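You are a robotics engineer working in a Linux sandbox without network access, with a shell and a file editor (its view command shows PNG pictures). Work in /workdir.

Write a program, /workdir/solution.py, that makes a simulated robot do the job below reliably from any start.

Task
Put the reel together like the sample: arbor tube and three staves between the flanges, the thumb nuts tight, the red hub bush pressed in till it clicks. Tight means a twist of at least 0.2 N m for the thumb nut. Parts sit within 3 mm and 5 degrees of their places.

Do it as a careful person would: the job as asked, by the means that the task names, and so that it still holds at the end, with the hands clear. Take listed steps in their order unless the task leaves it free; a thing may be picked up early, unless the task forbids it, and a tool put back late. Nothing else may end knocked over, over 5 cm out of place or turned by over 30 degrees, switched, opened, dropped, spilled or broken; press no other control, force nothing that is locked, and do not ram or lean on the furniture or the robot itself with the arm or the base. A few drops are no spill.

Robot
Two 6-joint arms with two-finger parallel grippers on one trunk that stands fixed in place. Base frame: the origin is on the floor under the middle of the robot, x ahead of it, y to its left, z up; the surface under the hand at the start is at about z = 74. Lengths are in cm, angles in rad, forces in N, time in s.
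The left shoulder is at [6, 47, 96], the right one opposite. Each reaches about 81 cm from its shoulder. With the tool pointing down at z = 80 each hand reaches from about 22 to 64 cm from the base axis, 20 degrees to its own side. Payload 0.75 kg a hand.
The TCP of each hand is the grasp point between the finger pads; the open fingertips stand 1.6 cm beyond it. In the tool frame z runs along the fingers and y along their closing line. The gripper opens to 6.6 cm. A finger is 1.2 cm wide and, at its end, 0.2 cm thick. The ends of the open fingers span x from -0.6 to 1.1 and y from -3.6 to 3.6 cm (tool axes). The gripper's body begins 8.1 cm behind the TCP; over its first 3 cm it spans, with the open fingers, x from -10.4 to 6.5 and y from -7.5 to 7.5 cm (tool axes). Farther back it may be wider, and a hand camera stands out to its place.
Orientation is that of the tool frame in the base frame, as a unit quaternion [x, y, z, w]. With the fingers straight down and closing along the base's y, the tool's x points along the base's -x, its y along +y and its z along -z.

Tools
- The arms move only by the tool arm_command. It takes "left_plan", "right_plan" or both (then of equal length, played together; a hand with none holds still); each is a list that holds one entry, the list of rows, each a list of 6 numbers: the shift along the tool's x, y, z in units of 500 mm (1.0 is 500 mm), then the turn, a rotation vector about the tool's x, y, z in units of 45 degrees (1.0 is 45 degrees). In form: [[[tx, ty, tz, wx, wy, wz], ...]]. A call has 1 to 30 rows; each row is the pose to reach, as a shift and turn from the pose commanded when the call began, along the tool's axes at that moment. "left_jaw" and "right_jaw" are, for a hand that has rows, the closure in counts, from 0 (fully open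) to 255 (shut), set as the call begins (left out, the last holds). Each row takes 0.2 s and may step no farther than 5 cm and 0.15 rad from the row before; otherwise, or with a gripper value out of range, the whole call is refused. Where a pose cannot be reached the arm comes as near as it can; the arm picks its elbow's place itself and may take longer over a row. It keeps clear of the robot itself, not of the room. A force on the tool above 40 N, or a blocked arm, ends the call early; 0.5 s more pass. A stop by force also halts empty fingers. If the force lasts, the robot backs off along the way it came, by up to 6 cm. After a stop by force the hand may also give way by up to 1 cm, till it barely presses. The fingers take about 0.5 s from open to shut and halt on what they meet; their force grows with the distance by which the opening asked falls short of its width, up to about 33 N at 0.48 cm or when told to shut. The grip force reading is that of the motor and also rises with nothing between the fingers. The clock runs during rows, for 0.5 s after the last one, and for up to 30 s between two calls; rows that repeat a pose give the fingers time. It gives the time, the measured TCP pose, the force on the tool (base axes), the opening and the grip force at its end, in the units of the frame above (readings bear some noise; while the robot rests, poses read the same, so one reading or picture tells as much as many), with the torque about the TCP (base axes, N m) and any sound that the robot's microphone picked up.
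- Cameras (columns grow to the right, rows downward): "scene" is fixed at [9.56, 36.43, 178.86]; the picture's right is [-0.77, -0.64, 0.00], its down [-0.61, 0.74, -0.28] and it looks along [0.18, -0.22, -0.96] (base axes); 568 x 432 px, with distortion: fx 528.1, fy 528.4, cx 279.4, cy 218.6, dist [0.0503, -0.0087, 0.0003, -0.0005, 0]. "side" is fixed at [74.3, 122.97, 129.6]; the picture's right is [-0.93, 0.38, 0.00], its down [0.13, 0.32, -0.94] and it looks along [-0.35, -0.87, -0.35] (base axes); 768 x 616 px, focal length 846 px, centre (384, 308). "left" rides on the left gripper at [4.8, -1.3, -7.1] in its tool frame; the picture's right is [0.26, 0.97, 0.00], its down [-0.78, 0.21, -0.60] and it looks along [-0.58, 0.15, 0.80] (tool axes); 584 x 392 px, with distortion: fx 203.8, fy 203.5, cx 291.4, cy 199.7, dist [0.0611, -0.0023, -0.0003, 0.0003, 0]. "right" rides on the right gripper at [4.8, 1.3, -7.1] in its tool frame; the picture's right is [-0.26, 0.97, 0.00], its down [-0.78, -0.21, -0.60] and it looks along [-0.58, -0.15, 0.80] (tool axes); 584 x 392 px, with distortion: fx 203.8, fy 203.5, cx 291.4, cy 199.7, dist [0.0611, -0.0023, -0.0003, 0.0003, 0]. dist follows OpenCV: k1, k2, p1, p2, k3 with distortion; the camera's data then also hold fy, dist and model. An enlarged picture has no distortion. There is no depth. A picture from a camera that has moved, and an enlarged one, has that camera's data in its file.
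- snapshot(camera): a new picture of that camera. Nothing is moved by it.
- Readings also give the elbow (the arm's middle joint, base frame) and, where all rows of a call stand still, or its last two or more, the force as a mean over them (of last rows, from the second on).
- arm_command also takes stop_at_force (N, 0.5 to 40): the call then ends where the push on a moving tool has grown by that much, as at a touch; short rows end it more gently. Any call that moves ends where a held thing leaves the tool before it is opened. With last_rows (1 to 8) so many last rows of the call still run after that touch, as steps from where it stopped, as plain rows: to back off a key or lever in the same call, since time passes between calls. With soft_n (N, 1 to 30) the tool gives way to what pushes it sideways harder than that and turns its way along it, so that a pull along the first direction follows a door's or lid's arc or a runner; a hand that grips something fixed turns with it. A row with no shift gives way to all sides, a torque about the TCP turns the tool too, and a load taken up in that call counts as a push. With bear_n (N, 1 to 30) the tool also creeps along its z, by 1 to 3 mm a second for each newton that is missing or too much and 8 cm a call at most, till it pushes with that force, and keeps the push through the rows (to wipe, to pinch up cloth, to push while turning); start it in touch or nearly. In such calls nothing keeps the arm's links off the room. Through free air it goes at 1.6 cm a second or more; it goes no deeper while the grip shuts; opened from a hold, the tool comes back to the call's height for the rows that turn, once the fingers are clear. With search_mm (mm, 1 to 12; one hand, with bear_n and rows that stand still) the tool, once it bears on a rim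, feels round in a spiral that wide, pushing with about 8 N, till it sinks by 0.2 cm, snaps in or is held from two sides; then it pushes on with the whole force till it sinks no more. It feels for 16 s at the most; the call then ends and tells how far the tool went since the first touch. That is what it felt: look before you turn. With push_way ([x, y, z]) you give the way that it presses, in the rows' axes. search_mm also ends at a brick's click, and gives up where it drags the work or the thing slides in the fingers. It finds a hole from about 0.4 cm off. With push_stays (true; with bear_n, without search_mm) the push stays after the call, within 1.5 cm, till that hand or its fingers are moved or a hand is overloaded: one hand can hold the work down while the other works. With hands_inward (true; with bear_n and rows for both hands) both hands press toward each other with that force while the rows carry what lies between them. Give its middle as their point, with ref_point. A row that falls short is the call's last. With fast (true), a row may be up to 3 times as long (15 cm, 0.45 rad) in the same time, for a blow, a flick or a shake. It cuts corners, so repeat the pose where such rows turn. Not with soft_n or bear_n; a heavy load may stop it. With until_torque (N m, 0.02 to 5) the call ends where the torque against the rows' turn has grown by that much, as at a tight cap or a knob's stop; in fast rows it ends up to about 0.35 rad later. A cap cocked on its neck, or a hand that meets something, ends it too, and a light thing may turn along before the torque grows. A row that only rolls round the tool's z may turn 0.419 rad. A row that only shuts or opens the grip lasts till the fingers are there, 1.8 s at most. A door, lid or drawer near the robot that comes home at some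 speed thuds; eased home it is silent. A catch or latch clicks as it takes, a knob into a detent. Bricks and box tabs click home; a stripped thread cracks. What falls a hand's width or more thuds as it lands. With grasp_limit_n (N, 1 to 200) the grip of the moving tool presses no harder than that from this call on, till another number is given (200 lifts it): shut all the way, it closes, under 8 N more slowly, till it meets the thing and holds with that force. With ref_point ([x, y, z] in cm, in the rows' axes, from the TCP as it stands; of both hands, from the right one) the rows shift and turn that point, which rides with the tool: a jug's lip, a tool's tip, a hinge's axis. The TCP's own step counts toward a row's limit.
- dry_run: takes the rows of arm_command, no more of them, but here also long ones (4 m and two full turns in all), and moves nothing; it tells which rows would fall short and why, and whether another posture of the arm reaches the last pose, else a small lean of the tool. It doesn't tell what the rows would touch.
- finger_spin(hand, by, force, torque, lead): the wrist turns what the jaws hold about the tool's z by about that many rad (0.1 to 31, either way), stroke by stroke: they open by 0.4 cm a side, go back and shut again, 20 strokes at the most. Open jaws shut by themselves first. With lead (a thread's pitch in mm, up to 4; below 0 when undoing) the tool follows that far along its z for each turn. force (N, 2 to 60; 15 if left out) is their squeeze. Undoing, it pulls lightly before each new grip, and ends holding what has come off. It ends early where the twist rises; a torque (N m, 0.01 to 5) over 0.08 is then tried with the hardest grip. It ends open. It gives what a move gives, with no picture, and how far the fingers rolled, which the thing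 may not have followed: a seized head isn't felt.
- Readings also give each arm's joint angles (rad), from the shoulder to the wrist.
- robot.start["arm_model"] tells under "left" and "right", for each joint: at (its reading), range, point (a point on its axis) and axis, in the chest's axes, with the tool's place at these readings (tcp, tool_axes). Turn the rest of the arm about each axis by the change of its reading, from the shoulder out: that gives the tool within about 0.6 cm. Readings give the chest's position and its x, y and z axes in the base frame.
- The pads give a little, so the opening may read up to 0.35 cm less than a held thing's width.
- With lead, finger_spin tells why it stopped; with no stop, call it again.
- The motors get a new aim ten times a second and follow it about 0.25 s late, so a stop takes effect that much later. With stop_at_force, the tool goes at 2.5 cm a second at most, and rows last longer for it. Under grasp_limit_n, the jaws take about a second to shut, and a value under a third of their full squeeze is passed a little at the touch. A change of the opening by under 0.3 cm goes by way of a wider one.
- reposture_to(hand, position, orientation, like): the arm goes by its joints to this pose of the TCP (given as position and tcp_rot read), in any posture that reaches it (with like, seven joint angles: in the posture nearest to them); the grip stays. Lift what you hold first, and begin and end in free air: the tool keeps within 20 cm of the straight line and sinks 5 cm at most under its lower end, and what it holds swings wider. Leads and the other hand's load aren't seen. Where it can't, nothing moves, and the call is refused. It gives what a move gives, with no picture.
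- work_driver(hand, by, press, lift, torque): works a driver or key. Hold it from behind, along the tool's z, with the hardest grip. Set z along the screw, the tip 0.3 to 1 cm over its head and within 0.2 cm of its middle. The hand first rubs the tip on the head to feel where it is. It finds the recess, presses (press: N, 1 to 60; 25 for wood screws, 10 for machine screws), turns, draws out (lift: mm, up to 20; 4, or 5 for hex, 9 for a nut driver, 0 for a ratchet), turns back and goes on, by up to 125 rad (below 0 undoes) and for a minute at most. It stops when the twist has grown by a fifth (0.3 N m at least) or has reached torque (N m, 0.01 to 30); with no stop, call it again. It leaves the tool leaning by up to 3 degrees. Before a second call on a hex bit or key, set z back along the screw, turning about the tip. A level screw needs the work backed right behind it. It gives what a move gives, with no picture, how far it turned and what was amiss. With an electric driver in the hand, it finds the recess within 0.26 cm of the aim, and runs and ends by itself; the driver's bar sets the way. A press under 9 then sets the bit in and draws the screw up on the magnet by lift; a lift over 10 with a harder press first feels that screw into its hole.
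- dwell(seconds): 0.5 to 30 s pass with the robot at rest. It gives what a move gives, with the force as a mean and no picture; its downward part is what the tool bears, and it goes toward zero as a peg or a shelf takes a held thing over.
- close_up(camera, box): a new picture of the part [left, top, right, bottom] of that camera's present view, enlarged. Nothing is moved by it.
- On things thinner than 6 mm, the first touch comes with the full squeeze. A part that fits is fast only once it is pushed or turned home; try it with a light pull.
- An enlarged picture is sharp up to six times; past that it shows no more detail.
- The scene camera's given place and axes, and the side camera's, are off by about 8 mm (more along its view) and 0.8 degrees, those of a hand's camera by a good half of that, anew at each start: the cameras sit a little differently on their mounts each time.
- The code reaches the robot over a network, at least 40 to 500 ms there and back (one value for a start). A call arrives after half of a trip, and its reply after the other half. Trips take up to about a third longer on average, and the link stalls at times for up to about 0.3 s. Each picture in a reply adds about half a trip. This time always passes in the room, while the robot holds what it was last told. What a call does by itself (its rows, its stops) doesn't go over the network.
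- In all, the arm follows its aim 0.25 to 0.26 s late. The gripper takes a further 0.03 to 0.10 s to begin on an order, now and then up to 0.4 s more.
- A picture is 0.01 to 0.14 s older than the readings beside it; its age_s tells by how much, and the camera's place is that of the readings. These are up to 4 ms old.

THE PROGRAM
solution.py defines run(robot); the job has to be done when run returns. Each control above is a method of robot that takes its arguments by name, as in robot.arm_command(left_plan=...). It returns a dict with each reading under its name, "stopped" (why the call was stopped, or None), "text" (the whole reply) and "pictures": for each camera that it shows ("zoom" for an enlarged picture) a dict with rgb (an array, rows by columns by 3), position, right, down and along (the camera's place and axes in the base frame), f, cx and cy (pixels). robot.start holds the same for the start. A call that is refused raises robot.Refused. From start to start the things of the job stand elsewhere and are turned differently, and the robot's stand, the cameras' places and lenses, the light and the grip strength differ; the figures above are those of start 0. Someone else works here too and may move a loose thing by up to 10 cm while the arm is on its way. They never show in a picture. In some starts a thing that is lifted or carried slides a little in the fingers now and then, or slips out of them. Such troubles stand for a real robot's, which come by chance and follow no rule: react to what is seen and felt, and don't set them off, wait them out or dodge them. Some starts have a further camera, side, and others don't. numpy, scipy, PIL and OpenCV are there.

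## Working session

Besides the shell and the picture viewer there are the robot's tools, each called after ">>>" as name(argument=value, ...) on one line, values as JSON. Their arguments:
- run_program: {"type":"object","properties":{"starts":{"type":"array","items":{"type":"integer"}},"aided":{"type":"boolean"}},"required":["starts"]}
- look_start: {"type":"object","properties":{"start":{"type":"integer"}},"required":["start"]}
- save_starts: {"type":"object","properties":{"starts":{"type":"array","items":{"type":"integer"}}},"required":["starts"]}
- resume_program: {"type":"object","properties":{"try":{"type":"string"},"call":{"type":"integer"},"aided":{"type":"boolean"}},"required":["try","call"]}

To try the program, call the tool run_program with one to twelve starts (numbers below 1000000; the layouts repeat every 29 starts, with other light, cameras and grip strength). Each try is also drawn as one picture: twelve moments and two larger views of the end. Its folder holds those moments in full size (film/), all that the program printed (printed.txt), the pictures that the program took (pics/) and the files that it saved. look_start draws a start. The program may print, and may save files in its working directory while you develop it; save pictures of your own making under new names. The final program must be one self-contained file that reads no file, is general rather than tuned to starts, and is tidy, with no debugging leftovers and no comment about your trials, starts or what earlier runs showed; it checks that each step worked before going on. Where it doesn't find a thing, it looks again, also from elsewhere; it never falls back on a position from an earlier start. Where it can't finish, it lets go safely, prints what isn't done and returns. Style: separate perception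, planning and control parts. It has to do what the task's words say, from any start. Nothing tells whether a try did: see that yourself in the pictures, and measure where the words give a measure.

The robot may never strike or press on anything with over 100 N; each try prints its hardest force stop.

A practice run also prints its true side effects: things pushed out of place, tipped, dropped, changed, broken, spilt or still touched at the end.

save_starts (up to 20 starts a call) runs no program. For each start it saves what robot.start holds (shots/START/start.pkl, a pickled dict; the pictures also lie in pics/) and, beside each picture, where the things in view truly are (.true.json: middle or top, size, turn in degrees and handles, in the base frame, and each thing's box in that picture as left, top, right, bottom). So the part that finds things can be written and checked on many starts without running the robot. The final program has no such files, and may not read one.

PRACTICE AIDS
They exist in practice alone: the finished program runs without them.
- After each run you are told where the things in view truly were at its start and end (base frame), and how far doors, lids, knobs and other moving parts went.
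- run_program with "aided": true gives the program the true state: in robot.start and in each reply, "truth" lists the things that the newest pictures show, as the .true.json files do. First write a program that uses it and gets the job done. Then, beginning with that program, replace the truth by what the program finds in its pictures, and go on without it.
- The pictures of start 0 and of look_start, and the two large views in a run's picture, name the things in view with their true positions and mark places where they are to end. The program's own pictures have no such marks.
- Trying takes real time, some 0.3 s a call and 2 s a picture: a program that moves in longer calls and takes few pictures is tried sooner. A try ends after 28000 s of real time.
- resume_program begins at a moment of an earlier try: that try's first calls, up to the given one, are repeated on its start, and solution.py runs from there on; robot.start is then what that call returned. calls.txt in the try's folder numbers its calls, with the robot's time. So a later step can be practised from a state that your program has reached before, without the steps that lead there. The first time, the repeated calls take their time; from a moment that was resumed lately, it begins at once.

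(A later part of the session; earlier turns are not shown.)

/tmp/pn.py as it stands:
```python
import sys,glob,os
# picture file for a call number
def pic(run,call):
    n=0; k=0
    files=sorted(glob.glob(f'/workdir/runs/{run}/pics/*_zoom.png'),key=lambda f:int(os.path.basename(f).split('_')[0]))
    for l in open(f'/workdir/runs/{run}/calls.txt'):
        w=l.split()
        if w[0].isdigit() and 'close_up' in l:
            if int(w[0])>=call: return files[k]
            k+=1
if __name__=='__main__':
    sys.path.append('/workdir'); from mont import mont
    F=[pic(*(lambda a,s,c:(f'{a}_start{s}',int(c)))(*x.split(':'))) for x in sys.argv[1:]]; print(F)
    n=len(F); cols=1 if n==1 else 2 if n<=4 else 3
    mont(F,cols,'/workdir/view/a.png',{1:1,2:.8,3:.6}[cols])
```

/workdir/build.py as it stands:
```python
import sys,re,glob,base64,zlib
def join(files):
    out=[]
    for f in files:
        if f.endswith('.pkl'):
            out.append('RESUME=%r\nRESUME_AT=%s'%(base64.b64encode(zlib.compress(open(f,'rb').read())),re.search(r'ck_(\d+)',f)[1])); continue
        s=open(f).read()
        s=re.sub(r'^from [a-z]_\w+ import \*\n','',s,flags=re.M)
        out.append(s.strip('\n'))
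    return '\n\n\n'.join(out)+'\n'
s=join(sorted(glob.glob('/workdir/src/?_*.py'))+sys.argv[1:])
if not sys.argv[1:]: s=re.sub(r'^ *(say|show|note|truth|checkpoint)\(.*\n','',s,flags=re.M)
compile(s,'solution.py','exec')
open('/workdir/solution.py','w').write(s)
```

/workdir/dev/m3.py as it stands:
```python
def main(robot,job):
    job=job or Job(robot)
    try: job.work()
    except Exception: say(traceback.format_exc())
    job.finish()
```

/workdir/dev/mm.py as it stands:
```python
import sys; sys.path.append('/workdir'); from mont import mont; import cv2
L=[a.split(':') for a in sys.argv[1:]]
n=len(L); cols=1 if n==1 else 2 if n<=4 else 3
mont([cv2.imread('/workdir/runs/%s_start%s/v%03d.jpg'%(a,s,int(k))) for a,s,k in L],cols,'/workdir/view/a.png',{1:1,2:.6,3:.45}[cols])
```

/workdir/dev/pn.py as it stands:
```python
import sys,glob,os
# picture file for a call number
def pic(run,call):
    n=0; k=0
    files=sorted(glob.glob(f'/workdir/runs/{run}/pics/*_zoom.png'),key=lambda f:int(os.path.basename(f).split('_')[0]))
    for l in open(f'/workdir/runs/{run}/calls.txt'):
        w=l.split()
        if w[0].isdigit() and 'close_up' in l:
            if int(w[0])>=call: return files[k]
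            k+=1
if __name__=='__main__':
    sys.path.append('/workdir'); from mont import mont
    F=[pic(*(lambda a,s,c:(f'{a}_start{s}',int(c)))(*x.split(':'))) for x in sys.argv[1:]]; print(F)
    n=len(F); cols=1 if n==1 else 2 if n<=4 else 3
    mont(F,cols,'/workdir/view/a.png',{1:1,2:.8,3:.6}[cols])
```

>>> run_program(starts=[312,313,314,315,316,317,318,319,320,321,322,323])

```text
start 312: the program ran to its end; ended at 1531 s after 722 calls; force stops 0; side effects: none; picture: runs/052_start312/film.png
truly, at the start (base frame, cm): lower reel flange middle [53.8, 0.2, 78.6], turned -83.0 degrees; arbor tube middle [38.3, -9.6, 77.6], turned -139.0 degrees; upper reel flange middle [52.5, 27.0, 75.3], turned -67.0 degrees; barrel stave middle [54.0, -18.7, 77.0], turned -77.0 degrees; barrel stave middle [49.9, -28.0, 77.0], turned -86.0 degrees; barrel stave middle [56.9, -35.1, 77.0], turned -98.0 degrees; hub bush middle [38.1, 6.6, 75.2], turned -111.0 degrees; thumb nut middle [38.3, -19.4, 75.2], turned -89.0 degrees; thumb nut middle [34.0, -27.3, 75.2], turned 170.0 degrees; thumb nut middle [31.9, -37.4, 75.2], turned -72.0 degrees
truly, at the end (base frame, cm): lower reel flange middle [39.4, -10.4, 78.6], turned -109.0 degrees; arbor tube middle [39.3, -10.4, 78.0], turned -142.0 degrees; upper reel flange middle [39.4, -10.4, 82.1], turned -110.0 degrees; barrel stave middle [38.5, -5.9, 77.9], turned 101.0 degrees; barrel stave middle [43.7, -11.9, 77.9], turned -19.0 degrees; barrel stave middle [35.9, -13.4, 77.9], turned -139.0 degrees; hub bush middle [39.4, -10.4, 83.3], turned -131.0 degrees; thumb nut middle [38.4, -5.5, 83.0], turned -175.0 degrees; thumb nut middle [44.1, -12.1, 83.0], turned 150.0 degrees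; thumb nut middle [35.6, -13.7, 83.0], turned -94.0 degrees
Trouble: the thumb nut is not where it was
The reel is put together.

start 313: the program ran to its end; ended at 1564 s after 682 calls; force stops 0; side effects: none; picture: runs/052_start313/film.png
truly, at the start (base frame, cm): lower reel flange middle [48.5, -8.8, 78.6], turned -81.0 degrees; arbor tube middle [30.4, -12.3, 77.6], turned 87.0 degrees; upper reel flange middle [47.5, 17.6, 75.3], turned -60.0 degrees; barrel stave middle [48.3, -25.7, 77.0], turned -72.0 degrees; barrel stave middle [61.8, -24.1, 77.0], turned -93.0 degrees; barrel stave middle [37.4, -41.8, 77.0], turned -103.0 degrees; hub bush middle [28.3, 1.4, 75.2], turned -62.0 degrees; thumb nut middle [36.6, -30.9, 75.2], turned -60.0 degrees; thumb nut middle [25.8, -27.0, 75.2], turned -107.0 degrees; thumb nut middle [25.4, -36.6, 75.2], turned -76.0 degrees
truly, at the end (base frame, cm): lower reel flange middle [35.2, -13.8, 78.6], turned -98.0 degrees; arbor tube middle [35.2, -13.9, 78.1], turned 49.0 degrees; upper reel flange middle [35.2, -13.9, 82.1], turned -98.0 degrees; barrel stave middle [39.7, -14.5, 77.9], turned -8.0 degrees; barrel stave middle [33.4, -9.6, 77.9], turned 112.0 degrees; barrel stave middle [32.4, -17.4, 77.9], turned -130.0 degrees; hub bush middle [35.2, -13.9, 83.3], turned -48.0 degrees; thumb nut middle [33.3, -9.2, 83.0], turned -83.0 degrees; thumb nut middle [40.1, -14.5, 83.0], turned -129.0 degrees; thumb nut middle [32.1, -17.8, 83.0], turned -116.0 degrees
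The reel is put together.

start 314: the program ran to its end; ended at 1503 s after 703 calls; force stops 0; side effects: none; picture: runs/052_start314/film.png
truly, at the start (base frame, cm): lower reel flange middle [50.2, -3.9, 78.6], turned -100.0 degrees; arbor tube middle [32.6, -19.1, 77.6], turned -107.0 degrees; upper reel flange middle [50.0, 23.2, 75.3], turned -74.0 degrees; barrel stave middle [55.8, -20.6, 77.0], turned -107.0 degrees; barrel stave middle [59.2, -30.0, 77.0], turned -109.0 degrees; barrel stave middle [42.2, -37.8, 77.0], turned 75.0 degrees; hub bush middle [32.7, 7.1, 75.2], turned -67.0 degrees; thumb nut middle [42.7, -24.1, 75.2], turned 19.0 degrees; thumb nut middle [31.7, -31.2, 75.2], turned -61.0 degrees; thumb nut middle [42.2, -31.1, 75.2], turned 101.0 degrees
truly, at the end (base frame, cm): lower reel flange middle [40.2, -7.9, 78.6], turned -121.0 degrees; arbor tube middle [40.2, -7.8, 78.0], turned -113.0 degrees; upper reel flange middle [40.2, -7.9, 82.1], turned -120.0 degrees; barrel stave middle [36.1, -10.1, 77.9], turned -151.0 degrees; barrel stave middle [44.2, -10.3, 77.9], turned -31.0 degrees; barrel stave middle [40.3, -3.3, 77.9], turned 90.0 degrees; hub bush middle [40.2, -7.9, 83.3], turned -53.0 degrees; thumb nut middle [40.3, -2.9, 83.0], turned -44.0 degrees; thumb nut middle [35.9, -10.3, 83.0], turned -81.0 degrees; thumb nut middle [44.5, -10.5, 83.0], turned 79.0 degrees
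The reel is put together.

start 315: the program ran to its end; ended at 1527 s after 745 calls; force stops 0; side effects: none; picture: runs/052_start315/film.png
truly, at the start (base frame, cm): lower reel flange middle [40.8, 12.6, 78.6], turned -84.0 degrees; arbor tube middle [33.1, -7.8, 77.6], turned -80.0 degrees; upper reel flange middle [54.9, 39.5, 75.3], turned -55.0 degrees; barrel stave middle [57.4, -4.2, 77.0], turned 19.0 degrees; barrel stave middle [61.3, -16.3, 77.0], turned -86.0 degrees; barrel stave middle [49.3, -22.2, 77.0], turned -50.0 degrees; hub bush middle [26.5, 28.1, 75.2], turned -101.0 degrees; thumb nut middle [36.8, -2.3, 75.2], turned -73.0 degrees; thumb nut middle [37.7, -23.9, 75.2], turned -85.0 degrees; thumb nut middle [36.5, -13.3, 75.2], turned 131.0 degrees
truly, at the end (base frame, cm): lower reel flange middle [31.7, -3.7, 78.6], turned -85.0 degrees; arbor tube middle [31.7, -3.7, 78.0], turned -71.0 degrees; upper reel flange middle [31.6, -3.7, 82.1], turned -85.0 degrees; barrel stave middle [29.0, 0.1, 77.9], turned 125.0 degrees; barrel stave middle [29.7, -7.8, 77.9], turned -115.0 degrees; barrel stave middle [36.2, -3.3, 77.9], turned 4.0 degrees; hub bush middle [31.6, -3.7, 83.3], turned -111.0 degrees; thumb nut middle [28.8, 0.4, 83.0], turned -88.0 degrees; thumb nut middle [29.6, -8.2, 83.0], turned -93.0 degrees; thumb nut middle [36.6, -3.3, 83.0], turned 13.0 degrees
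The reel is put together.

start 316: the program ran to its end; ended at 1331 s after 671 calls; force stops 0; side effects: none; picture: runs/052_start316/film.png
truly, at the start (base frame, cm): lower reel flange middle [43.0, 4.0, 78.6], turned -83.0 degrees; arbor tube middle [21.0, -4.3, 77.6], turned -108.0 degrees; upper reel flange middle [43.8, 31.7, 75.3], turned -78.0 degrees; barrel stave middle [43.5, -10.8, 77.0], turned -91.0 degrees; barrel stave middle [56.5, -14.7, 77.0], turned -99.0 degrees; barrel stave middle [40.5, -20.6, 77.0], turned -84.0 degrees; hub bush middle [23.5, 19.9, 75.2], turned -83.0 degrees; thumb nut middle [21.6, -14.5, 75.2], turned -127.0 degrees; thumb nut middle [22.7, -21.9, 75.2], turned -109.0 degrees; thumb nut middle [29.2, -22.0, 75.2], turned -97.0 degrees; sample reel middle [71.8, 5.5, 79.3], turned -90.0 degrees
truly, at the end (base frame, cm): lower reel flange middle [34.8, -7.3, 78.6], turned -85.0 degrees; arbor tube middle [34.8, -7.2, 78.0], turned -58.0 degrees; upper reel flange middle [34.8, -7.3, 82.1], turned -85.0 degrees; barrel stave middle [32.8, -11.4, 77.9], turned -116.0 degrees; barrel stave middle [32.1, -3.5, 77.9], turned 125.0 degrees; barrel stave middle [39.4, -6.9, 77.9], turned 5.0 degrees; hub bush middle [34.8, -7.3, 83.3], turned 43.0 degrees; thumb nut middle [31.9, -3.1, 83.0], turned 68.0 degrees; thumb nut middle [32.6, -11.8, 83.0], turned -102.0 degrees; thumb nut middle [39.7, -6.8, 83.0], turned -152.0 degrees
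The reel is put together.

start 317: the program ran to its end; ended at 1714 s after 732 calls; force stops 0; side effects: none; picture: runs/052_start317/film.png
truly, at the start (base frame, cm): lower reel flange middle [43.8, 5.2, 78.6], turned -81.0 degrees; arbor tube middle [47.7, -11.5, 77.6], turned 72.0 degrees; upper reel flange middle [45.0, 37.0, 75.3], turned -47.0 degrees; barrel stave middle [62.6, -12.5, 77.0], turned -80.0 degrees; barrel stave middle [57.4, -20.1, 77.0], turned -92.0 degrees; barrel stave middle [50.2, -30.7, 77.0], turned -93.0 degrees; hub bush middle [35.8, 21.6, 75.2], turned -103.0 degrees; thumb nut middle [39.5, -16.8, 75.2], turned -108.0 degrees; thumb nut middle [40.0, -23.9, 75.2], turned -55.0 degrees; thumb nut middle [41.3, -35.7, 75.2], turned -121.0 degrees
truly, at the end (base frame, cm): lower reel flange middle [34.3, -9.5, 78.6], turned -83.0 degrees; arbor tube middle [34.2, -9.5, 78.0], turned 76.0 degrees; upper reel flange middle [34.3, -9.5, 82.1], turned -83.0 degrees; barrel stave middle [31.6, -5.8, 77.9], turned 127.0 degrees; barrel stave middle [32.5, -13.7, 77.9], turned -114.0 degrees; barrel stave middle [38.9, -9.0, 77.9], turned 6.0 degrees; hub bush middle [34.3, -9.5, 83.3], turned -156.0 degrees; thumb nut middle [32.3, -14.1, 83.0], turned -103.0 degrees; thumb nut middle [31.3, -5.5, 83.0], turned -63.0 degrees; thumb nut middle [39.3, -9.0, 83.0], turned -113.0 degrees
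Trouble: the stave is not where it was
The reel is put together.

start 318: the program ran to its end; ended at 1302 s after 627 calls; force stops 0; side effects: none; picture: runs/052_start318/film.png
truly, at the start (base frame, cm): lower reel flange middle [51.6, -2.0, 78.6], turned -95.0 degrees; arbor tube middle [27.5, -16.1, 77.6], turned -114.0 degrees; upper reel flange middle [50.0, 26.3, 75.3], turned -50.0 degrees; barrel stave middle [51.5, -17.5, 77.0], turned -85.0 degrees; barrel stave middle [47.4, -26.2, 77.0], turned -121.0 degrees; barrel stave middle [39.2, -38.6, 77.0], turned -76.0 degrees; hub bush middle [28.3, 17.5, 75.2], turned -61.0 degrees; thumb nut middle [37.3, -22.3, 75.2], turned -110.0 degrees; thumb nut middle [31.3, -27.2, 75.2], turned -66.0 degrees; thumb nut middle [25.5, -24.1, 75.2], turned -110.0 degrees
truly, at the end (base frame, cm): lower reel flange middle [38.0, -9.2, 78.6], turned -103.0 degrees; arbor tube middle [38.0, -9.1, 78.0], turned -126.0 degrees; upper reel flange middle [38.0, -9.2, 82.1], turned -103.0 degrees; barrel stave middle [36.7, -4.8, 77.9], turned 106.0 degrees; barrel stave middle [34.9, -12.6, 77.9], turned -133.0 degrees; barrel stave middle [42.5, -10.2, 77.9], turned -13.0 degrees; hub bush middle [28.3, 17.5, 75.2], turned -61.0 degrees; thumb nut middle [37.3, -22.3, 75.2], turned -110.0 degrees; thumb nut middle [42.9, -10.3, 83.0], turned -81.0 degrees; thumb nut middle [34.6, -12.9, 83.0], turned -90.0 degrees
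Trouble: the thumb nut is not where it was
Trouble: the reel is not where it was
Trouble: the thumb nut is not where it was
Trouble: the reel is not where it was
Trouble: the thumb nut is not where it was
Trouble: the reel is not where it was
Trouble: the thumb nut is not where it was
Trouble: the reel is not where it was
Trouble: the thumb nut is not where it was
Trouble: the reel is not where it was
Not done: fit the thumb nut, fasten the thumb nut, fasten the thumb nut, fit the hub bush.

start 319: the program ran to its end; ended at 1479 s after 765 calls; force stops 0; side effects: none; picture: runs/052_start319/film.png
truly, at the start (base frame, cm): lower reel flange middle [41.3, 9.5, 78.6], turned -82.0 degrees; arbor tube middle [23.6, -10.0, 77.6], turned -43.0 degrees; upper reel flange middle [36.0, 42.6, 75.3], turned -92.0 degrees; barrel stave middle [54.3, -7.7, 77.0], turned -85.0 degrees; barrel stave middle [40.8, -16.0, 77.0], turned -103.0 degrees; barrel stave middle [40.9, -27.2, 77.0], turned -45.0 degrees; hub bush middle [25.5, 25.8, 75.2], turned -106.0 degrees; thumb nut middle [31.5, -6.7, 75.2], turned -93.0 degrees; thumb nut middle [30.6, -13.1, 75.2], turned 64.0 degrees; thumb nut middle [30.6, -21.9, 75.2], turned -120.0 degrees; sample reel middle [71.8, 10.5, 79.3], turned -90.0 degrees
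truly, at the end (base frame, cm): lower reel flange middle [27.4, -2.3, 78.6], turned -103.0 degrees; arbor tube middle [27.4, -2.3, 78.1], turned 4.0 degrees; upper reel flange middle [27.4, -2.3, 82.1], turned -104.0 degrees; barrel stave middle [26.0, 2.1, 77.9], turned 107.0 degrees; barrel stave middle [24.2, -5.6, 77.9], turned -134.0 degrees; barrel stave middle [31.9, -3.3, 77.9], turned -14.0 degrees; hub bush middle [27.4, -2.3, 83.3], turned -164.0 degrees; thumb nut middle [26.0, 2.5, 83.0], turned -110.0 degrees; thumb nut middle [32.3, -3.5, 83.0], turned 169.0 degrees; thumb nut middle [24.0, -5.9, 83.0], turned -131.0 degrees
Trouble: the thumb nut is not where it was
The reel is put together.

start 320: the program ran to its end; ended at 1291 s after 623 calls; force stops 0; side effects: none; picture: runs/052_start320/film.png
truly, at the start (base frame, cm): lower reel flange middle [51.9, 11.0, 78.6], turned -96.0 degrees; arbor tube middle [32.7, -6.4, 77.6], turned -22.0 degrees; upper reel flange middle [48.6, 36.2, 75.3], turned -99.0 degrees; barrel stave middle [52.5, -9.6, 77.0], turned -160.0 degrees; barrel stave middle [58.4, -21.1, 77.0], turned -74.0 degrees; barrel stave middle [63.0, -31.0, 77.0], turned -84.0 degrees; hub bush middle [35.2, 14.9, 75.2], turned -124.0 degrees; thumb nut middle [43.8, -15.4, 75.2], turned -96.0 degrees; thumb nut middle [40.5, -20.4, 75.2], turned -96.0 degrees; thumb nut middle [34.8, -25.9, 75.2], turned -84.0 degrees
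truly, at the end (base frame, cm): lower reel flange middle [34.4, -5.1, 78.6], turned -91.0 degrees; arbor tube middle [34.3, -5.1, 78.0], turned -22.0 degrees; upper reel flange middle [34.4, -5.2, 82.1], turned -91.0 degrees; barrel stave middle [32.2, -1.1, 77.9], turned 119.0 degrees; barrel stave middle [38.9, -5.2, 77.9], turned -2.0 degrees; barrel stave middle [32.0, -9.0, 77.9], turned -123.0 degrees; hub bush middle [34.4, -5.2, 83.3], turned -139.0 degrees; thumb nut middle [39.4, -5.2, 83.0], turned 139.0 degrees; thumb nut middle [32.0, -0.8, 83.0], turned -137.0 degrees; thumb nut middle [31.8, -9.4, 83.0], turned -85.0 degrees
The reel is put together.

start 321: the program ran to its end; ended at 1480 s after 741 calls; force stops 0; side effects: none; picture: runs/052_start321/film.png
truly, at the start (base frame, cm): lower reel flange middle [48.3, 4.8, 78.6], turned -88.0 degrees; arbor tube middle [33.5, -12.7, 77.6], turned -127.0 degrees; upper reel flange middle [46.5, 32.6, 75.3], turned -79.0 degrees; barrel stave middle [53.3, -12.5, 77.0], turned -106.0 degrees; barrel stave middle [59.2, -21.4, 77.0], turned -86.0 degrees; barrel stave middle [47.3, -32.2, 77.0], turned -70.0 degrees; hub bush middle [28.7, 17.3, 75.2], turned -70.0 degrees; thumb nut middle [38.4, -24.0, 75.2], turned -80.0 degrees; thumb nut middle [39.4, -16.9, 75.2], turned -21.0 degrees; thumb nut middle [28.5, -30.9, 75.2], turned -69.0 degrees
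truly, at the end (base frame, cm): lower reel flange middle [32.8, -6.8, 78.6], turned -108.0 degrees; arbor tube middle [32.8, -6.8, 78.0], turned -107.0 degrees; upper reel flange middle [32.9, -6.8, 82.1], turned -108.0 degrees; barrel stave middle [29.4, -9.9, 77.9], turned -137.0 degrees; barrel stave middle [31.7, -2.3, 77.9], turned 101.0 degrees; barrel stave middle [37.2, -8.2, 77.9], turned -18.0 degrees; hub bush middle [32.9, -6.8, 83.3], turned -88.0 degrees; thumb nut middle [31.7, -1.9, 83.0], turned -80.0 degrees; thumb nut middle [37.5, -8.3, 83.0], turned -124.0 degrees; thumb nut middle [29.1, -10.2, 83.0], turned -48.0 degrees
Trouble: the left arm stopped in row 7 (left hand): the held thing left the tool; the commanded pose is now the measured one
Trouble: the right arm stopped in row 8 (right hand): the held thing left the tool; the commanded pose is now the measured one
Trouble: the right arm stopped in row 6 (right hand): the held thing left the tool; the commanded pose is now the measured one
The reel is put together.

start 322: the program ran to its end; ended at 1364 s after 700 calls; force stops 0; side effects: none; picture: runs/052_start322/film.png
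truly, at the start (base frame, cm): lower reel flange middle [53.5, 1.4, 78.6], turned -104.0 degrees; arbor tube middle [45.8, -16.2, 77.6], turned -71.0 degrees; upper reel flange middle [49.5, 32.7, 75.3], turned -83.0 degrees; barrel stave middle [66.8, -18.3, 77.0], turned -92.0 degrees; barrel stave middle [50.9, -24.5, 77.0], turned -116.0 degrees; barrel stave middle [46.4, -32.2, 77.0], turned -95.0 degrees; hub bush middle [37.0, 8.9, 75.2], turned -90.0 degrees; thumb nut middle [36.2, -9.9, 75.2], turned 173.0 degrees; thumb nut middle [39.2, -26.9, 75.2], turned -32.0 degrees; thumb nut middle [38.6, -37.7, 75.2], turned -139.0 degrees
truly, at the end (base frame, cm): lower reel flange middle [40.9, -9.8, 78.6], turned -110.0 degrees; arbor tube middle [40.9, -9.8, 78.0], turned -93.0 degrees; upper reel flange middle [40.8, -9.8, 82.1], turned -110.0 degrees; barrel stave middle [40.1, -5.2, 77.9], turned 100.0 degrees; barrel stave middle [37.3, -12.7, 77.9], turned -139.0 degrees; barrel stave middle [45.3, -11.4, 77.9], turned -20.0 degrees; hub bush middle [40.8, -9.8, 83.3], turned -125.0 degrees; thumb nut middle [40.0, -4.9, 83.0], turned 156.0 degrees; thumb nut middle [45.6, -11.5, 83.0], turned -66.0 degrees; thumb nut middle [37.1, -13.0, 83.0], turned -149.0 degrees
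The reel is put together.

start 323: the program ran to its end; ended at 1473 s after 715 calls; force stops 0; side effects: none; picture: runs/052_start323/film.png
truly, at the start (base frame, cm): lower reel flange middle [51.6, 13.4, 78.6], turned -90.0 degrees; arbor tube middle [34.4, -4.0, 77.6], turned -120.0 degrees; upper reel flange middle [55.7, 36.9, 75.3], turned -78.0 degrees; barrel stave middle [58.8, -4.6, 77.0], turned 24.0 degrees; barrel stave middle [47.6, -4.1, 77.0], turned -91.0 degrees; barrel stave middle [52.1, -13.8, 77.0], turned -97.0 degrees; hub bush middle [36.8, 19.7, 75.2], turned -85.0 degrees; thumb nut middle [34.7, -14.0, 75.2], turned 80.0 degrees; thumb nut middle [40.7, -10.9, 75.2], turned -78.0 degrees; thumb nut middle [48.3, -31.5, 75.2], turned -59.0 degrees
truly, at the end (base frame, cm): lower reel flange middle [35.4, -8.2, 78.6], turned -92.0 degrees; arbor tube middle [35.5, -8.3, 78.0], turned -122.0 degrees; upper reel flange middle [35.5, -8.3, 82.1], turned -92.0 degrees; barrel stave middle [33.3, -4.2, 77.9], turned 117.0 degrees; barrel stave middle [40.1, -8.4, 77.9], turned -2.0 degrees; barrel stave middle [33.0, -12.1, 77.9], turned -122.0 degrees; hub bush middle [35.5, -8.3, 83.3], turned -103.0 degrees; thumb nut middle [32.8, -12.5, 83.0], turned 37.0 degrees; thumb nut middle [33.1, -3.8, 83.0], turned -99.0 degrees; thumb nut middle [40.4, -8.4, 83.0], turned -78.0 degrees
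The reel is put together.
```

```bash
cd /workdir
awk '{printf "%s:%s ",$1,substr($4,1,1)}' runs/052_start318/calls.txt | cut -c2200-3800; python dev/pn.py 052:318:590 052:318:598 052:318:604 052:318:610 052:318:616 052:318:620
```

```text
:a 386:a 387:a 388:a 389:c 390:a 391:a 392:c 393:a 394:a 395:c 396:a 397:a 398:a 399:a 400:a 401:c 402:c 403:c 404:c 405:c 406:c 407:c 408:c 409:c 410:c 411:c 412:c 413:c 414:a 415:c 416:a 417:a 418:c 419:a 420:a 421:a 422:a 423:c 424:a 425:c 426:a 427:a 428:a 429:a 430:a 431:c 432:c 433:c 434:c 435:c 436:c 437:c 438:a 439:a 440:c 441:a 442:a 443:c 444:a 445:a 446:a 447:a 448:a 449:c 450:c 451:c 452:c 453:c 454:c 455:c 456:c 457:c 458:c 459:c 460:c 461:c 462:a 463:c 464:a 465:a 466:c 467:a 468:a 469:a 470:c 471:a 472:c 473:a 474:a 475:a 476:a 477:a 478:c 479:c 480:c 481:c 482:c 483:c 484:c 485:a 486:a 487:c 488:a 489:a 490:c 491:a 492:a 493:a 494:a 495:a 496:c 497:c 498:c 499:c 500:c 501:c 502:c 503:c 504:c 505:c 506:c 507:c 508:c 509:c 510:a 511:c 512:a 513:a 514:c 515:a 516:a 517:a 518:a 519:a 520:a 521:c 522:a 523:c 524:a 525:a 526:a 527:a 528:a 529:c 530:c 531:c 532:c 533:c 534:c 535:c 536:a 537:a 538:c 539:a 540:a 541:c 542:a 543:a 544:a 545:a 546:a 547:c 548:c 549:c 550:c 551:c 552:c 553:c 554:c 555:c 556:c 557:c 558:c 559:c 560:a 561:c 562:a 563:a 564:c 565:a 566:a 567:a 568:c 569:a 570:c 571:a 572:a 573:a 574:a 575:a 576:c 577:c 578:c 579:c 580:c 581:c 582:c 583:a 584:a 585:c 586:a 587:a 588:c 589:a 590:a 591:a 592:a 593:a 594:c 595:c 596:c 597:c 598:c 599:c 600:c 601:c 602:c 603:c 604:c 605:c 606:c 607:a 608:c 609:a 610:a 611:c 612:a 613:a 614:a 615:a 616:a 617:a 618:a 619:a 620:c 621:a 622:c 623:a 624:a 625:a 626:a 627:a 
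['/workdir/runs/052_start318/pics/652_zoom.png', '/workdir/runs/052_start318/pics/656_zoom.png', '/workdir/runs/052_start318/pics/662_zoom.png', '/workdir/runs/052_start318/pics/669_zoom.png', '/workdir/runs/052_start318/pics/679_zoom.png', '/workdir/runs/052_start318/pics/679_zoom.png']
```

View /workdir/view/a.png

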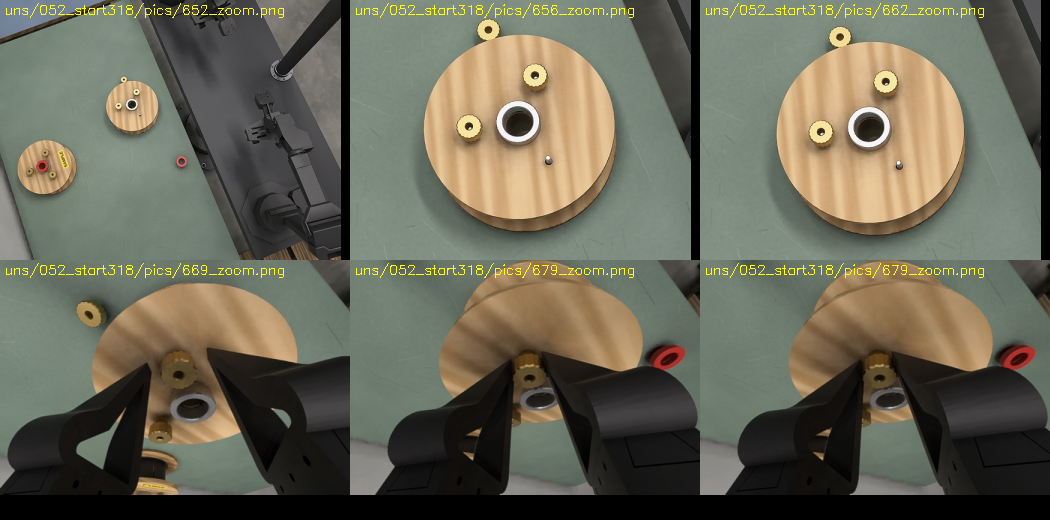

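```bash
cd /workdir && python dev/pn.py 052:318:389 052:318:392 052:318:395 052:318:404 052:318:405 052:318:408 052:318:415 052:318:440 052:318:443; python build.py dev/devkit.py dev/m3.py
```

```text
['/workdir/runs/052_start318/pics/439_zoom.png', '/workdir/runs/052_start318/pics/442_zoom.png', '/workdir/runs/052_start318/pics/445_zoom.png', '/workdir/runs/052_start318/pics/454_zoom.png', '/workdir/runs/052_start318/pics/456_zoom.png', '/workdir/runs/052_start318/pics/459_zoom.png', '/workdir/runs/052_start318/pics/466_zoom.png', '/workdir/runs/052_start318/pics/492_zoom.png', '/workdir/runs/052_start318/pics/495_zoom.png']
```

View /workdir/view/a.png

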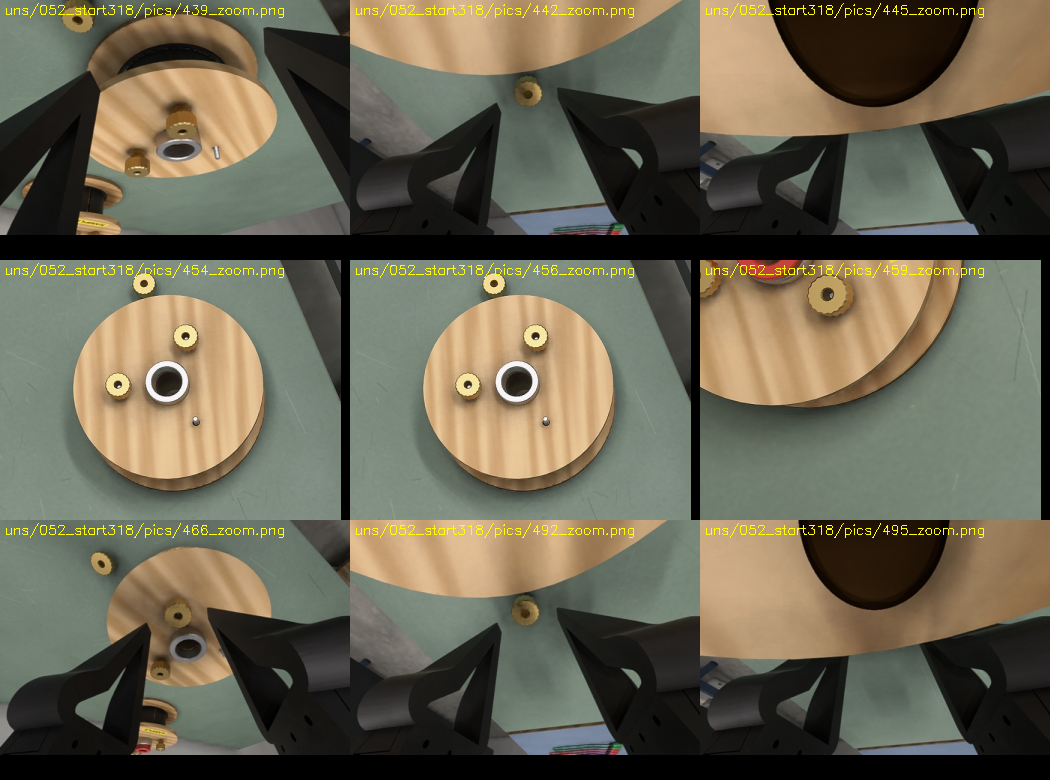

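>>> run_program(starts=[318], aided=true)

```text
start 318: the program ran to its end; ended at 1437 s after 728 calls; force stops 0; side effects: none; picture: runs/053_start318/film.png
truly, at the start (base frame, cm): lower reel flange middle [51.6, -2.0, 78.6], turned -95.0 degrees; arbor tube middle [27.5, -16.1, 77.6], turned -114.0 degrees; upper reel flange middle [50.0, 26.3, 75.3], turned -50.0 degrees; barrel stave middle [51.5, -17.5, 77.0], turned -85.0 degrees; barrel stave middle [47.4, -26.2, 77.0], turned -121.0 degrees; barrel stave middle [39.2, -38.6, 77.0], turned -76.0 degrees; hub bush middle [28.3, 17.5, 75.2], turned -61.0 degrees; thumb nut middle [37.3, -22.3, 75.2], turned -110.0 degrees; thumb nut middle [31.3, -27.2, 75.2], turned -66.0 degrees; thumb nut middle [25.5, -24.1, 75.2], turned -110.0 degrees
truly, at the end (base frame, cm): lower reel flange middle [38.0, -10.4, 78.6], turned -103.0 degrees; arbor tube middle [38.0, -10.4, 78.0], turned -128.0 degrees; upper reel flange middle [38.1, -10.3, 82.1], turned -104.0 degrees; barrel stave middle [36.8, -5.9, 77.9], turned 105.0 degrees; barrel stave middle [34.9, -13.7, 77.9], turned -134.0 degrees; barrel stave middle [42.5, -11.4, 77.9], turned -13.0 degrees; hub bush middle [38.1, -10.3, 83.3], turned -36.0 degrees; thumb nut middle [36.6, -5.6, 83.0], turned 135.0 degrees; thumb nut middle [42.9, -11.5, 83.0], turned -97.0 degrees; thumb nut middle [34.6, -14.0, 83.0], turned -143.0 degrees
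```

```bash
cd /workdir && cp final_candidate4.py solution.py; ./L > /tmp/l.txt; n=$(grep -n TROUBLE /tmp/l.txt | head -1 | cut -d: -f1); echo $n; sed -n "$((n-8)),$((n+62))p" /tmp/l.txt | cut -c1-190; grep "refresh thumb" /tmp/l.txt | head
```

```text
140
[184] v63 seat stave 0.89 [ 0.041 -0.004 -0.018 -0.012 -0.001 -0.003] gain 0.37
[184] TRUE lower [38.8, -7.7, 78.6] -102.0 ; stave [37.4, -3.4, 77.9] 107.0 ; stave [35.8, -11.2, 77.9] -132.0 ; stave [43.3, -8.6, 77.9] -12.0 ;
[185] CHECKPOINT 5 False
[188] v64 refresh upper flange 0.93 [ 0.21 0.14 0.07 0. 0. -0. ]
[191] v65 refresh upper flange 0.90 [ 0.01 0. -0.03 0. 0. 0. ]
[191] grasp miss [ 0.04 -0.01 0. ]
[192] width 4.42 4.5 32.4
[194] STOP arm_command stopped in row 3 (left hand): the held thing left the tool; the commanded pose is now the measured one
[194] TROUBLE the right arm stopped in row 3 (left hand): the held thing left the tool; the commanded pose is now the measured one
[195] CHECKPOINT 5 True
[196] TROUBLE the upper flange has slipped out
[197] CHECKPOINT 5 True
[202] sync right True [-0.08 -0.04 0.04 0. 0. 0. ]
[204] v66 reel 0.88 [-0.003 0.003 -0.035 -0.002 0.004 -0. ] [0.93, 0.0, 0.0, 0.0, 0.0]
[204] v67 seat upper flange 0.13 [ 0.02 -0.005 0.112 0.014 0.015 -0.023] gain -0.51
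[204] cover 0.09792174138377817 [-0.94 -3.26 -1.66 -0.14 0.07 0.32]
[207] v68 reel 0.91 [-0.085 0.11 0.291 0.002 -0.003 0. ] [0.97, 0.93, 0.88, 0.9, 0.83]
[208] v69 reel 0.90 [ 0.01 -0.018 0.015 0.005 0.001 -2.095] [0.94, 0.85, 0.93, 0.86, 0.87]
[209] find upper flange [50. 27. 75.] 0.93 0.0
[210] find hub bush [28. 17. 75.] 0.92 0.0
[211] find thumb nut [ 26. -24. 75.] 0.79 0.0
[212] find thumb nut [ 38. -22. 75.] 0.77 0.0
[213] find thumb nut [ 32. -28. 75.] 0.81 0.0
[213] STOCK [('ange', 39.2, -7.5, 74.7, 0.0), ('ange', 50.4, 26.6, 74.5, 0.0), ('bush', 28.6, 17.7, 75.2, 0.0), (' nut', 31.7, -27.1, 75.2, 0.0), (' nut', 25.9, -24.0, 75
[213] TRUE lower [38.8, -7.7, 78.6] -102.0 ; tube [38.8, -7.8, 78.1] -125.0 ; upper [50.1, 26.3, 75.3] -50.0 ; stave [37.4, -3.4, 77.9] 107.0 ; stave [35.8, -11.2, 77.9] 
[215] v70 refresh upper flange 0.95 [ 0.2 0.13 0.06 0. 0. -0. ]
[221] v71 refresh upper flange 0.91 [ 0.02 0. -0. 0. 0. 0. ]
[222] grasp miss [0.05 0.02 0.07]
[223] width 4.4 4.5 32.8
[226] v72 reel 0.90 [ 0.057 0.099 -0.271 -0. -0. -0. ] [0.94, 0.99, 0.86, 0.91, 0.81]
[228] v73 grip 0.94 [-0.095 -0.356 0.343 -0.001 -0.006 -0.007]
[230] v74 grip 0.92 [ 0.053 0.01 -0.017 0. 0.005 -0. ]
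[236] over [ 0.08 -0.1 -0.26]
[237] down [ 0.06 -0.06 0.95] [-2.6, 3.8, -3.3]
[238] v75 grip 0.92 [-0.034 0.013 0.011 0.001 -0.002 -0.001]
[238] seen upper flange [-0.03 0.04 -0.94] [ 0.002 0.002 -0.002]
[239] home [-0.1 0.1 -0.08] [-1.2, 0.7, -0.7]
[244] v76 reel 0.86 [-0. 0.025 -0. -0. -0.002 0.002] [0.91, 0.0, 0.0, 0.0, 0.0]
[244] v77 seat upper flange 0.94 [0.018 0.091 0.086 0.003 0.003 0.003] gain 0.64
[244] TRUE lower [38.8, -7.7, 78.6] -101.0 ; upper [38.9, -7.8, 82.1] -101.0 ;
[245] CHECKPOINT 4 False
[247] v78 refresh thumb nut 0.80 [ 0.05 -0.01 0.14 0. 0. -0. ]
[250] v79 refresh thumb nut 0.86 [-0.07 0.04 0.1 -0. 0. -0. ]
[250] grasp miss [-0.04 -0.03 0.07]
[251] width 2.5 2.55 33.7
[254] v80 reel 0.85 [ 0.041 0.004 0.089 0.001 -0.002 -0.008] [0.9, 0.0, 0.0, 0.0, 0.0, 0.9]
[254] v81 grip 0.79 [ 0.027 0.015 -0.033 -0. -0.003 0. ]
[257] v82 reel 0.89 [-0.017 -0.011 0.018 0.001 -0.002 0.006] [0.91, 0.82, 0.0, 0.0, 0.0, 0.93]
[257] v83 grip 0.76 [ 0.003 -0.001 0.002 -0.001 -0. -0. ]
[263] over [-0.06 -0.07 -0.35]
[264] down [-0.24 -0.31 -0.04] [1.7, 1.4, 3.0]
[265] v84 reel 0.91 [ 0.043 0.037 -0.01 0.001 -0.004 0.003] [0.89, 0.55, 0.0, 0.0, 0.0, 0.97]
[265] v85 grip 0.71 [ 0.024 -0.02 0.011 -0. 0.094 -0. ]
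[265] seen thumb nut [0.06 0.18 0. ] [-0.058 0.053 -0.001]
[267] v86 reel 0.94 [-0.027 -0.036 0.009 0.001 -0.002 -0.003] [1.0, 0.8, 0.0, 0.0, 0.0, 0.98]
[267] v87 grip 0.73 [ 0.018 0. -0.031 0.001 0.002 0. ]
[272] over [ 0.05 -0.01 -0.41]
[273] down [ 0.04 -0.01 0.52] [-0.3, -0.4, -1.5]
[274] v88 reel 0.93 [-0.005 -0.028 -0.001 -0. -0.003 -0. ] [1.0, 0.67, 0.0, 0.0, 0.0, 0.97]
[274] v89 grip 0.80 [-0.009 0.001 0.028 0.002 0.002 -0. ]
[274] seen thumb nut [-0.07 -0.04 -0.58] [-0.001 -0.003 -0.001]
[279] v90 reel 0.79 [-0.025 0.118 0.056 -0.001 0.005 -0.008] [0.91, 0.82, 0.0, 0.0, 0.0, 0.61, 0.85]
[279] centre [-0.26 -0.17 -0.33]
[286] stroke 0.07 2.29 [-1.5, -1.3, 1.2]
[290] v91 reel 0.74 [ 0.32 0.023 -0.02 -0. 0.003 -0.001] [0.93, 0.96, 0.0, 0.0, 0.0, 0.39, 0.83]
[290] centre [-0.16 0.07 0.27]
[294] stroke 0.09 2.44 [1.6, 2.3, 1.8]
[298] v92 reel 0.80 [ 0.044 0.049 0.019 -0.002 0.004 0.007] [0.88, 0.92, 0.0, 0.0, 0.0, 0.61, 0.87]
[298] centre [-0.01 0.02 0.03]
[301] stroke 0.1 2.49 [-0.9, -1.0, 8.3]
[305] v93 reel 0.81 [ 0.091 0.014 -0.015 -0.002 0.005 0.003] [0.94, 0.98, 0.0, 0.0, 0.0, 0.69, 0.84]
[247] v78 refresh thumb nut 0.80 [ 0.05 -0.01 0.14 0. 0. -0. ]
[250] v79 refresh thumb nut 0.86 [-0.07 0.04 0.1 -0. 0. -0. ]
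[347] v100 refresh thumb nut 0.80 [ 0.05 0.04 0.09 0. -0. -0. ]
[350] v101 refresh thumb nut 0.85 [-0.07 -0.01 0.1 0. -0. -0. ]
[441] v118 refresh thumb nut 0.00 [ 0. 0. 0. -0. -0. 0.]
[459] v125 refresh thumb nut 0.78 [ 0.03 0.03 0.13 0. -0. -0.01]
[462] v126 refresh thumb nut 0.83 [-0.05 0. 0.04 -0. 0. -0. ]
[474] v128 refresh thumb nut 0.73 [ 0.13 -0.1 0.06 0.01 -0. -0. ]
[477] v129 refresh thumb nut 0.76 [ 0.15 0.03 -0.03 0. -0. -0. ]
[480] v130 refresh thumb nut 0.61 [ 0. 0.04 -0.11 0.06 -0.01 -0.01]
```

```bash
cd /workdir && n=$(grep -n "v118" /tmp/l.txt | head -1 | cut -d: -f1); sed -n "$((n-3)),$((n+48))p" /tmp/l.txt | cut -c1-250; python dev/pn.py 052:318:406 052:318:409 052:318:410 052:318:411 052:318:412 052:318:413 052:318:418 052:318:423 052:318:437
```

```text
[437] v117 seat thumb nut 0.94 [ 0.011 -0.007 0.006 0. 0.003 0. ] gain 0.54
[437] TRUE lower [38.3, -9.1, 78.6] -105.0 ; nut [37.3, -22.3, 75.2] -110.0 ; nut [43.2, -10.3, 83.0] -74.0 ; nut [34.8, -12.6, 83.0] -122.0 ;
[438] CHECKPOINT 4 False
[441] v118 refresh thumb nut 0.00 [ 0. 0. 0. -0. -0. 0.]
[441] rival 0.0
[441] TROUBLE the thumb nut is not where it was
[442] CHECKPOINT 4 True
[449] v119 reel 0.87 [-0.058 -0.158 0.128 0.003 -0.002 -0.002] [0.84, 0.75, 0.0, 0.0, 0.0, 0.91, 0.91, 0.92]
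[450] v120 reel 0.89 [ 0.002 0.01 0.01 0.005 -0. 0.001] [0.96, 0.84, 0.0, 0.0, 0.0, 0.86, 0.97, 0.9]
[451] v121 reel 0.90 [ 0.003 0. -0.007 0.005 -0.001 0.002] [0.93, 0.88, 0.0, 0.0, 0.0, 0.89, 0.9]
[451] v122 seat thumb nut 0.92 [ 0.056 -0.035 -0.009 0.004 0.005 0. ] gain 0.36
[452] v123 reel 0.90 [ 0. 0.002 -0.001 0.005 -0.001 -0.003] [0.94, 0.88, 0.0, 0.0, 0.0, 0.9, 0.93]
[452] v124 seat thumb nut 0.91 [ 0.044 -0.013 -0.024 0.004 0.005 0. ] gain 0.41
[453] find hub bush [28. 17. 75.] 0.92 0.0
[454] find thumb nut [ 32. -27. 75.] 0.85 1.57
[455] find thumb nut [77. 11. 75.] 0.4 1.68
[456] find thumb nut [79. 11. 75.] 0.37 1.67
[457] find thumb nut [75. 11. 75.] 0.47 1.68
[457] STOCK [('ange', 38.7, -8.8, 74.7, 0.0), (' nut', 35.1, -12.4, 83.3, 0.0), (' nut', 43.5, -10.1, 83.3, 0.01), ('bush', 28.6, 17.7, 75.2, 0.0), (' nut', 32.5, -26.8, 
[457] TRUE lower [38.3, -9.1, 78.6] -105.0 ; tube [38.3, -9.0, 78.0] -129.0 ; upper [38.4, -9.0, 82.1] -105.0 ; stave [37.2, -4.6, 77.9] 104.0 ; stave [35.1, -12.3, 77.9]
[457] move thumb nut 1.57 1.57 [ 39. -32. 75.] 2.6
[459] v125 refresh thumb nut 0.78 [ 0.03 0.03 0.13 0. -0. -0.01]
[462] v126 refresh thumb nut 0.83 [-0.05 0. 0.04 -0. 0. -0. ]
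[465] grasp miss [0.03 0.02 0.03]
[466] width 2.46 2.6 33.0
[469] v127 grip 0.75 [-0.125 -0.008 0.072 -0. 0.004 0. ]
[474] v128 refresh thumb nut 0.73 [ 0.13 -0.1 0.06 0.01 -0. -0. ]
[474] rival 0.7495538370017846
[474] move thumb nut 1.57 0.0 [ 39. -33. 74.] 2.6
[477] v129 refresh thumb nut 0.76 [ 0.15 0.03 -0.03 0. -0. -0. ]
[477] rival 0.7747474747474747
[480] v130 refresh thumb nut 0.61 [ 0. 0.04 -0.11 0.06 -0.01 -0.01]
[480] rival 0.6293138041733547
[482] grasp miss [-0.01 -0.05 0.01]
[483] width 2.43 2.6 32.9
[487] v131 grip 0.74 [-0.023 -0.062 0.367 0.003 0.033 0. ]
[492] v132 refresh thumb nut 0.84 [ 0.01 -0.5 0.1 -0. 0. -0. ]
[495] v133 refresh thumb nut 0.84 [ 0.04 0.14 0.05 -0. -0. -0. ]
[498] v134 refresh thumb nut 0.88 [ 0. 0. 0.02 -0. -0. 0. ]
[498] grasp miss [ 0.02 -0.01 0.05]
[499] width 2.46 2.55 33.4
[502] v135 reel 0.86 [ 0.072 0.027 -0.044 0.003 -0. 0.003] [0.72, 0.61, 0.0, 0.0, 0.0, 0.91, 0.91, 0.93]
[502] v136 grip 0.78 [ 0.142 -0.003 0.115 -0.001 0.037 0. ]
[508] v137 reel 0.91 [-0.021 -0.04 -0.015 0.004 -0.001 -0.01 ] [0.0, 1.0, 0.0, 0.0, 0.0, 0.94, 0.0, 0.93]
[508] v138 grip 0.80 [-0.001 0.003 -0.007 -0. -0.003 -0. ]
[511] over [-0.04 -0.01 -0.4 ]
[512] down [-0.06 -0.07 0.06] [-2.7, -2.0, 1.0]
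[513] v139 reel 0.90 [-0.003 0.026 0.003 0.004 -0.001 0.003] [0.0, 0.83, 0.0, 0.0, 0.0, 0.93, 0.0, 0.92]
[513] v140 grip 0.79 [-0.003 0.001 -0.002 0. -0.002 -0. ]
[513] seen thumb nut [-0.01 0.03 -0.07] [ 0.004 -0.005 -0.001]
[515] v141 reel 0.88 [-0.013 -0.012 -0.008 0.004 -0.001 -0. ] [0.0, 0.81, 0.0, 0.0, 0.0, 0.92, 0.81, 0.89]
[515] v142 grip 0.78 [-0.001 -0.002 0.004 0. 0. 0. ]
['/workdir/runs/052_start318/pics/457_zoom.png', '/workdir/runs/052_start318/pics/460_zoom.png', '/workdir/runs/052_start318/pics/461_zoom.png', '/workdir/runs/052_start318/pics/462_zoom.png', '/workdir/runs/052_start318/pics/463_zoom.png', '/workdir/runs/052_start318/pics/464_zoom.png', '/workdir/runs/052_start318/pics/469_zoom.png', '/workdir/runs/052_start318/pics/474_zoom.png', '/workdir/runs/052_start318/pics/489_zoom.png']
```

View /workdir/view/a.png

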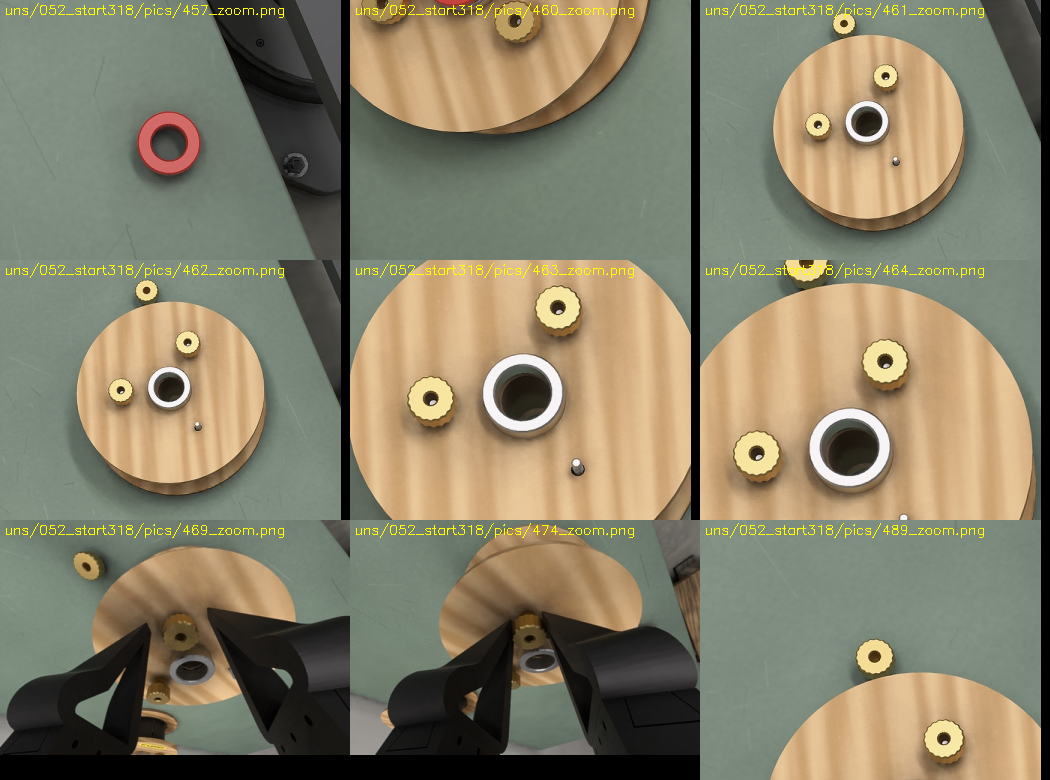

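```bash
cd /workdir && python dev/mm.py 053:318:117 053:318:118; python -c "
import cv2; i=cv2.imread('/workdir/view/a.png'); cv2.imwrite('/workdir/view/a.png',cv2.resize(i,None,fx=.7,fy=.7,interpolation=cv2.INTER_AREA))"; sed -n 438,443p runs/053_start318/calls.txt
```

```text
438 861.3 s dwell
439 868.0 s arm_command
440 870.3 s arm_command
441 870.4 s close_up
442 872.0 s dwell
443 873.0 s arm_command
```

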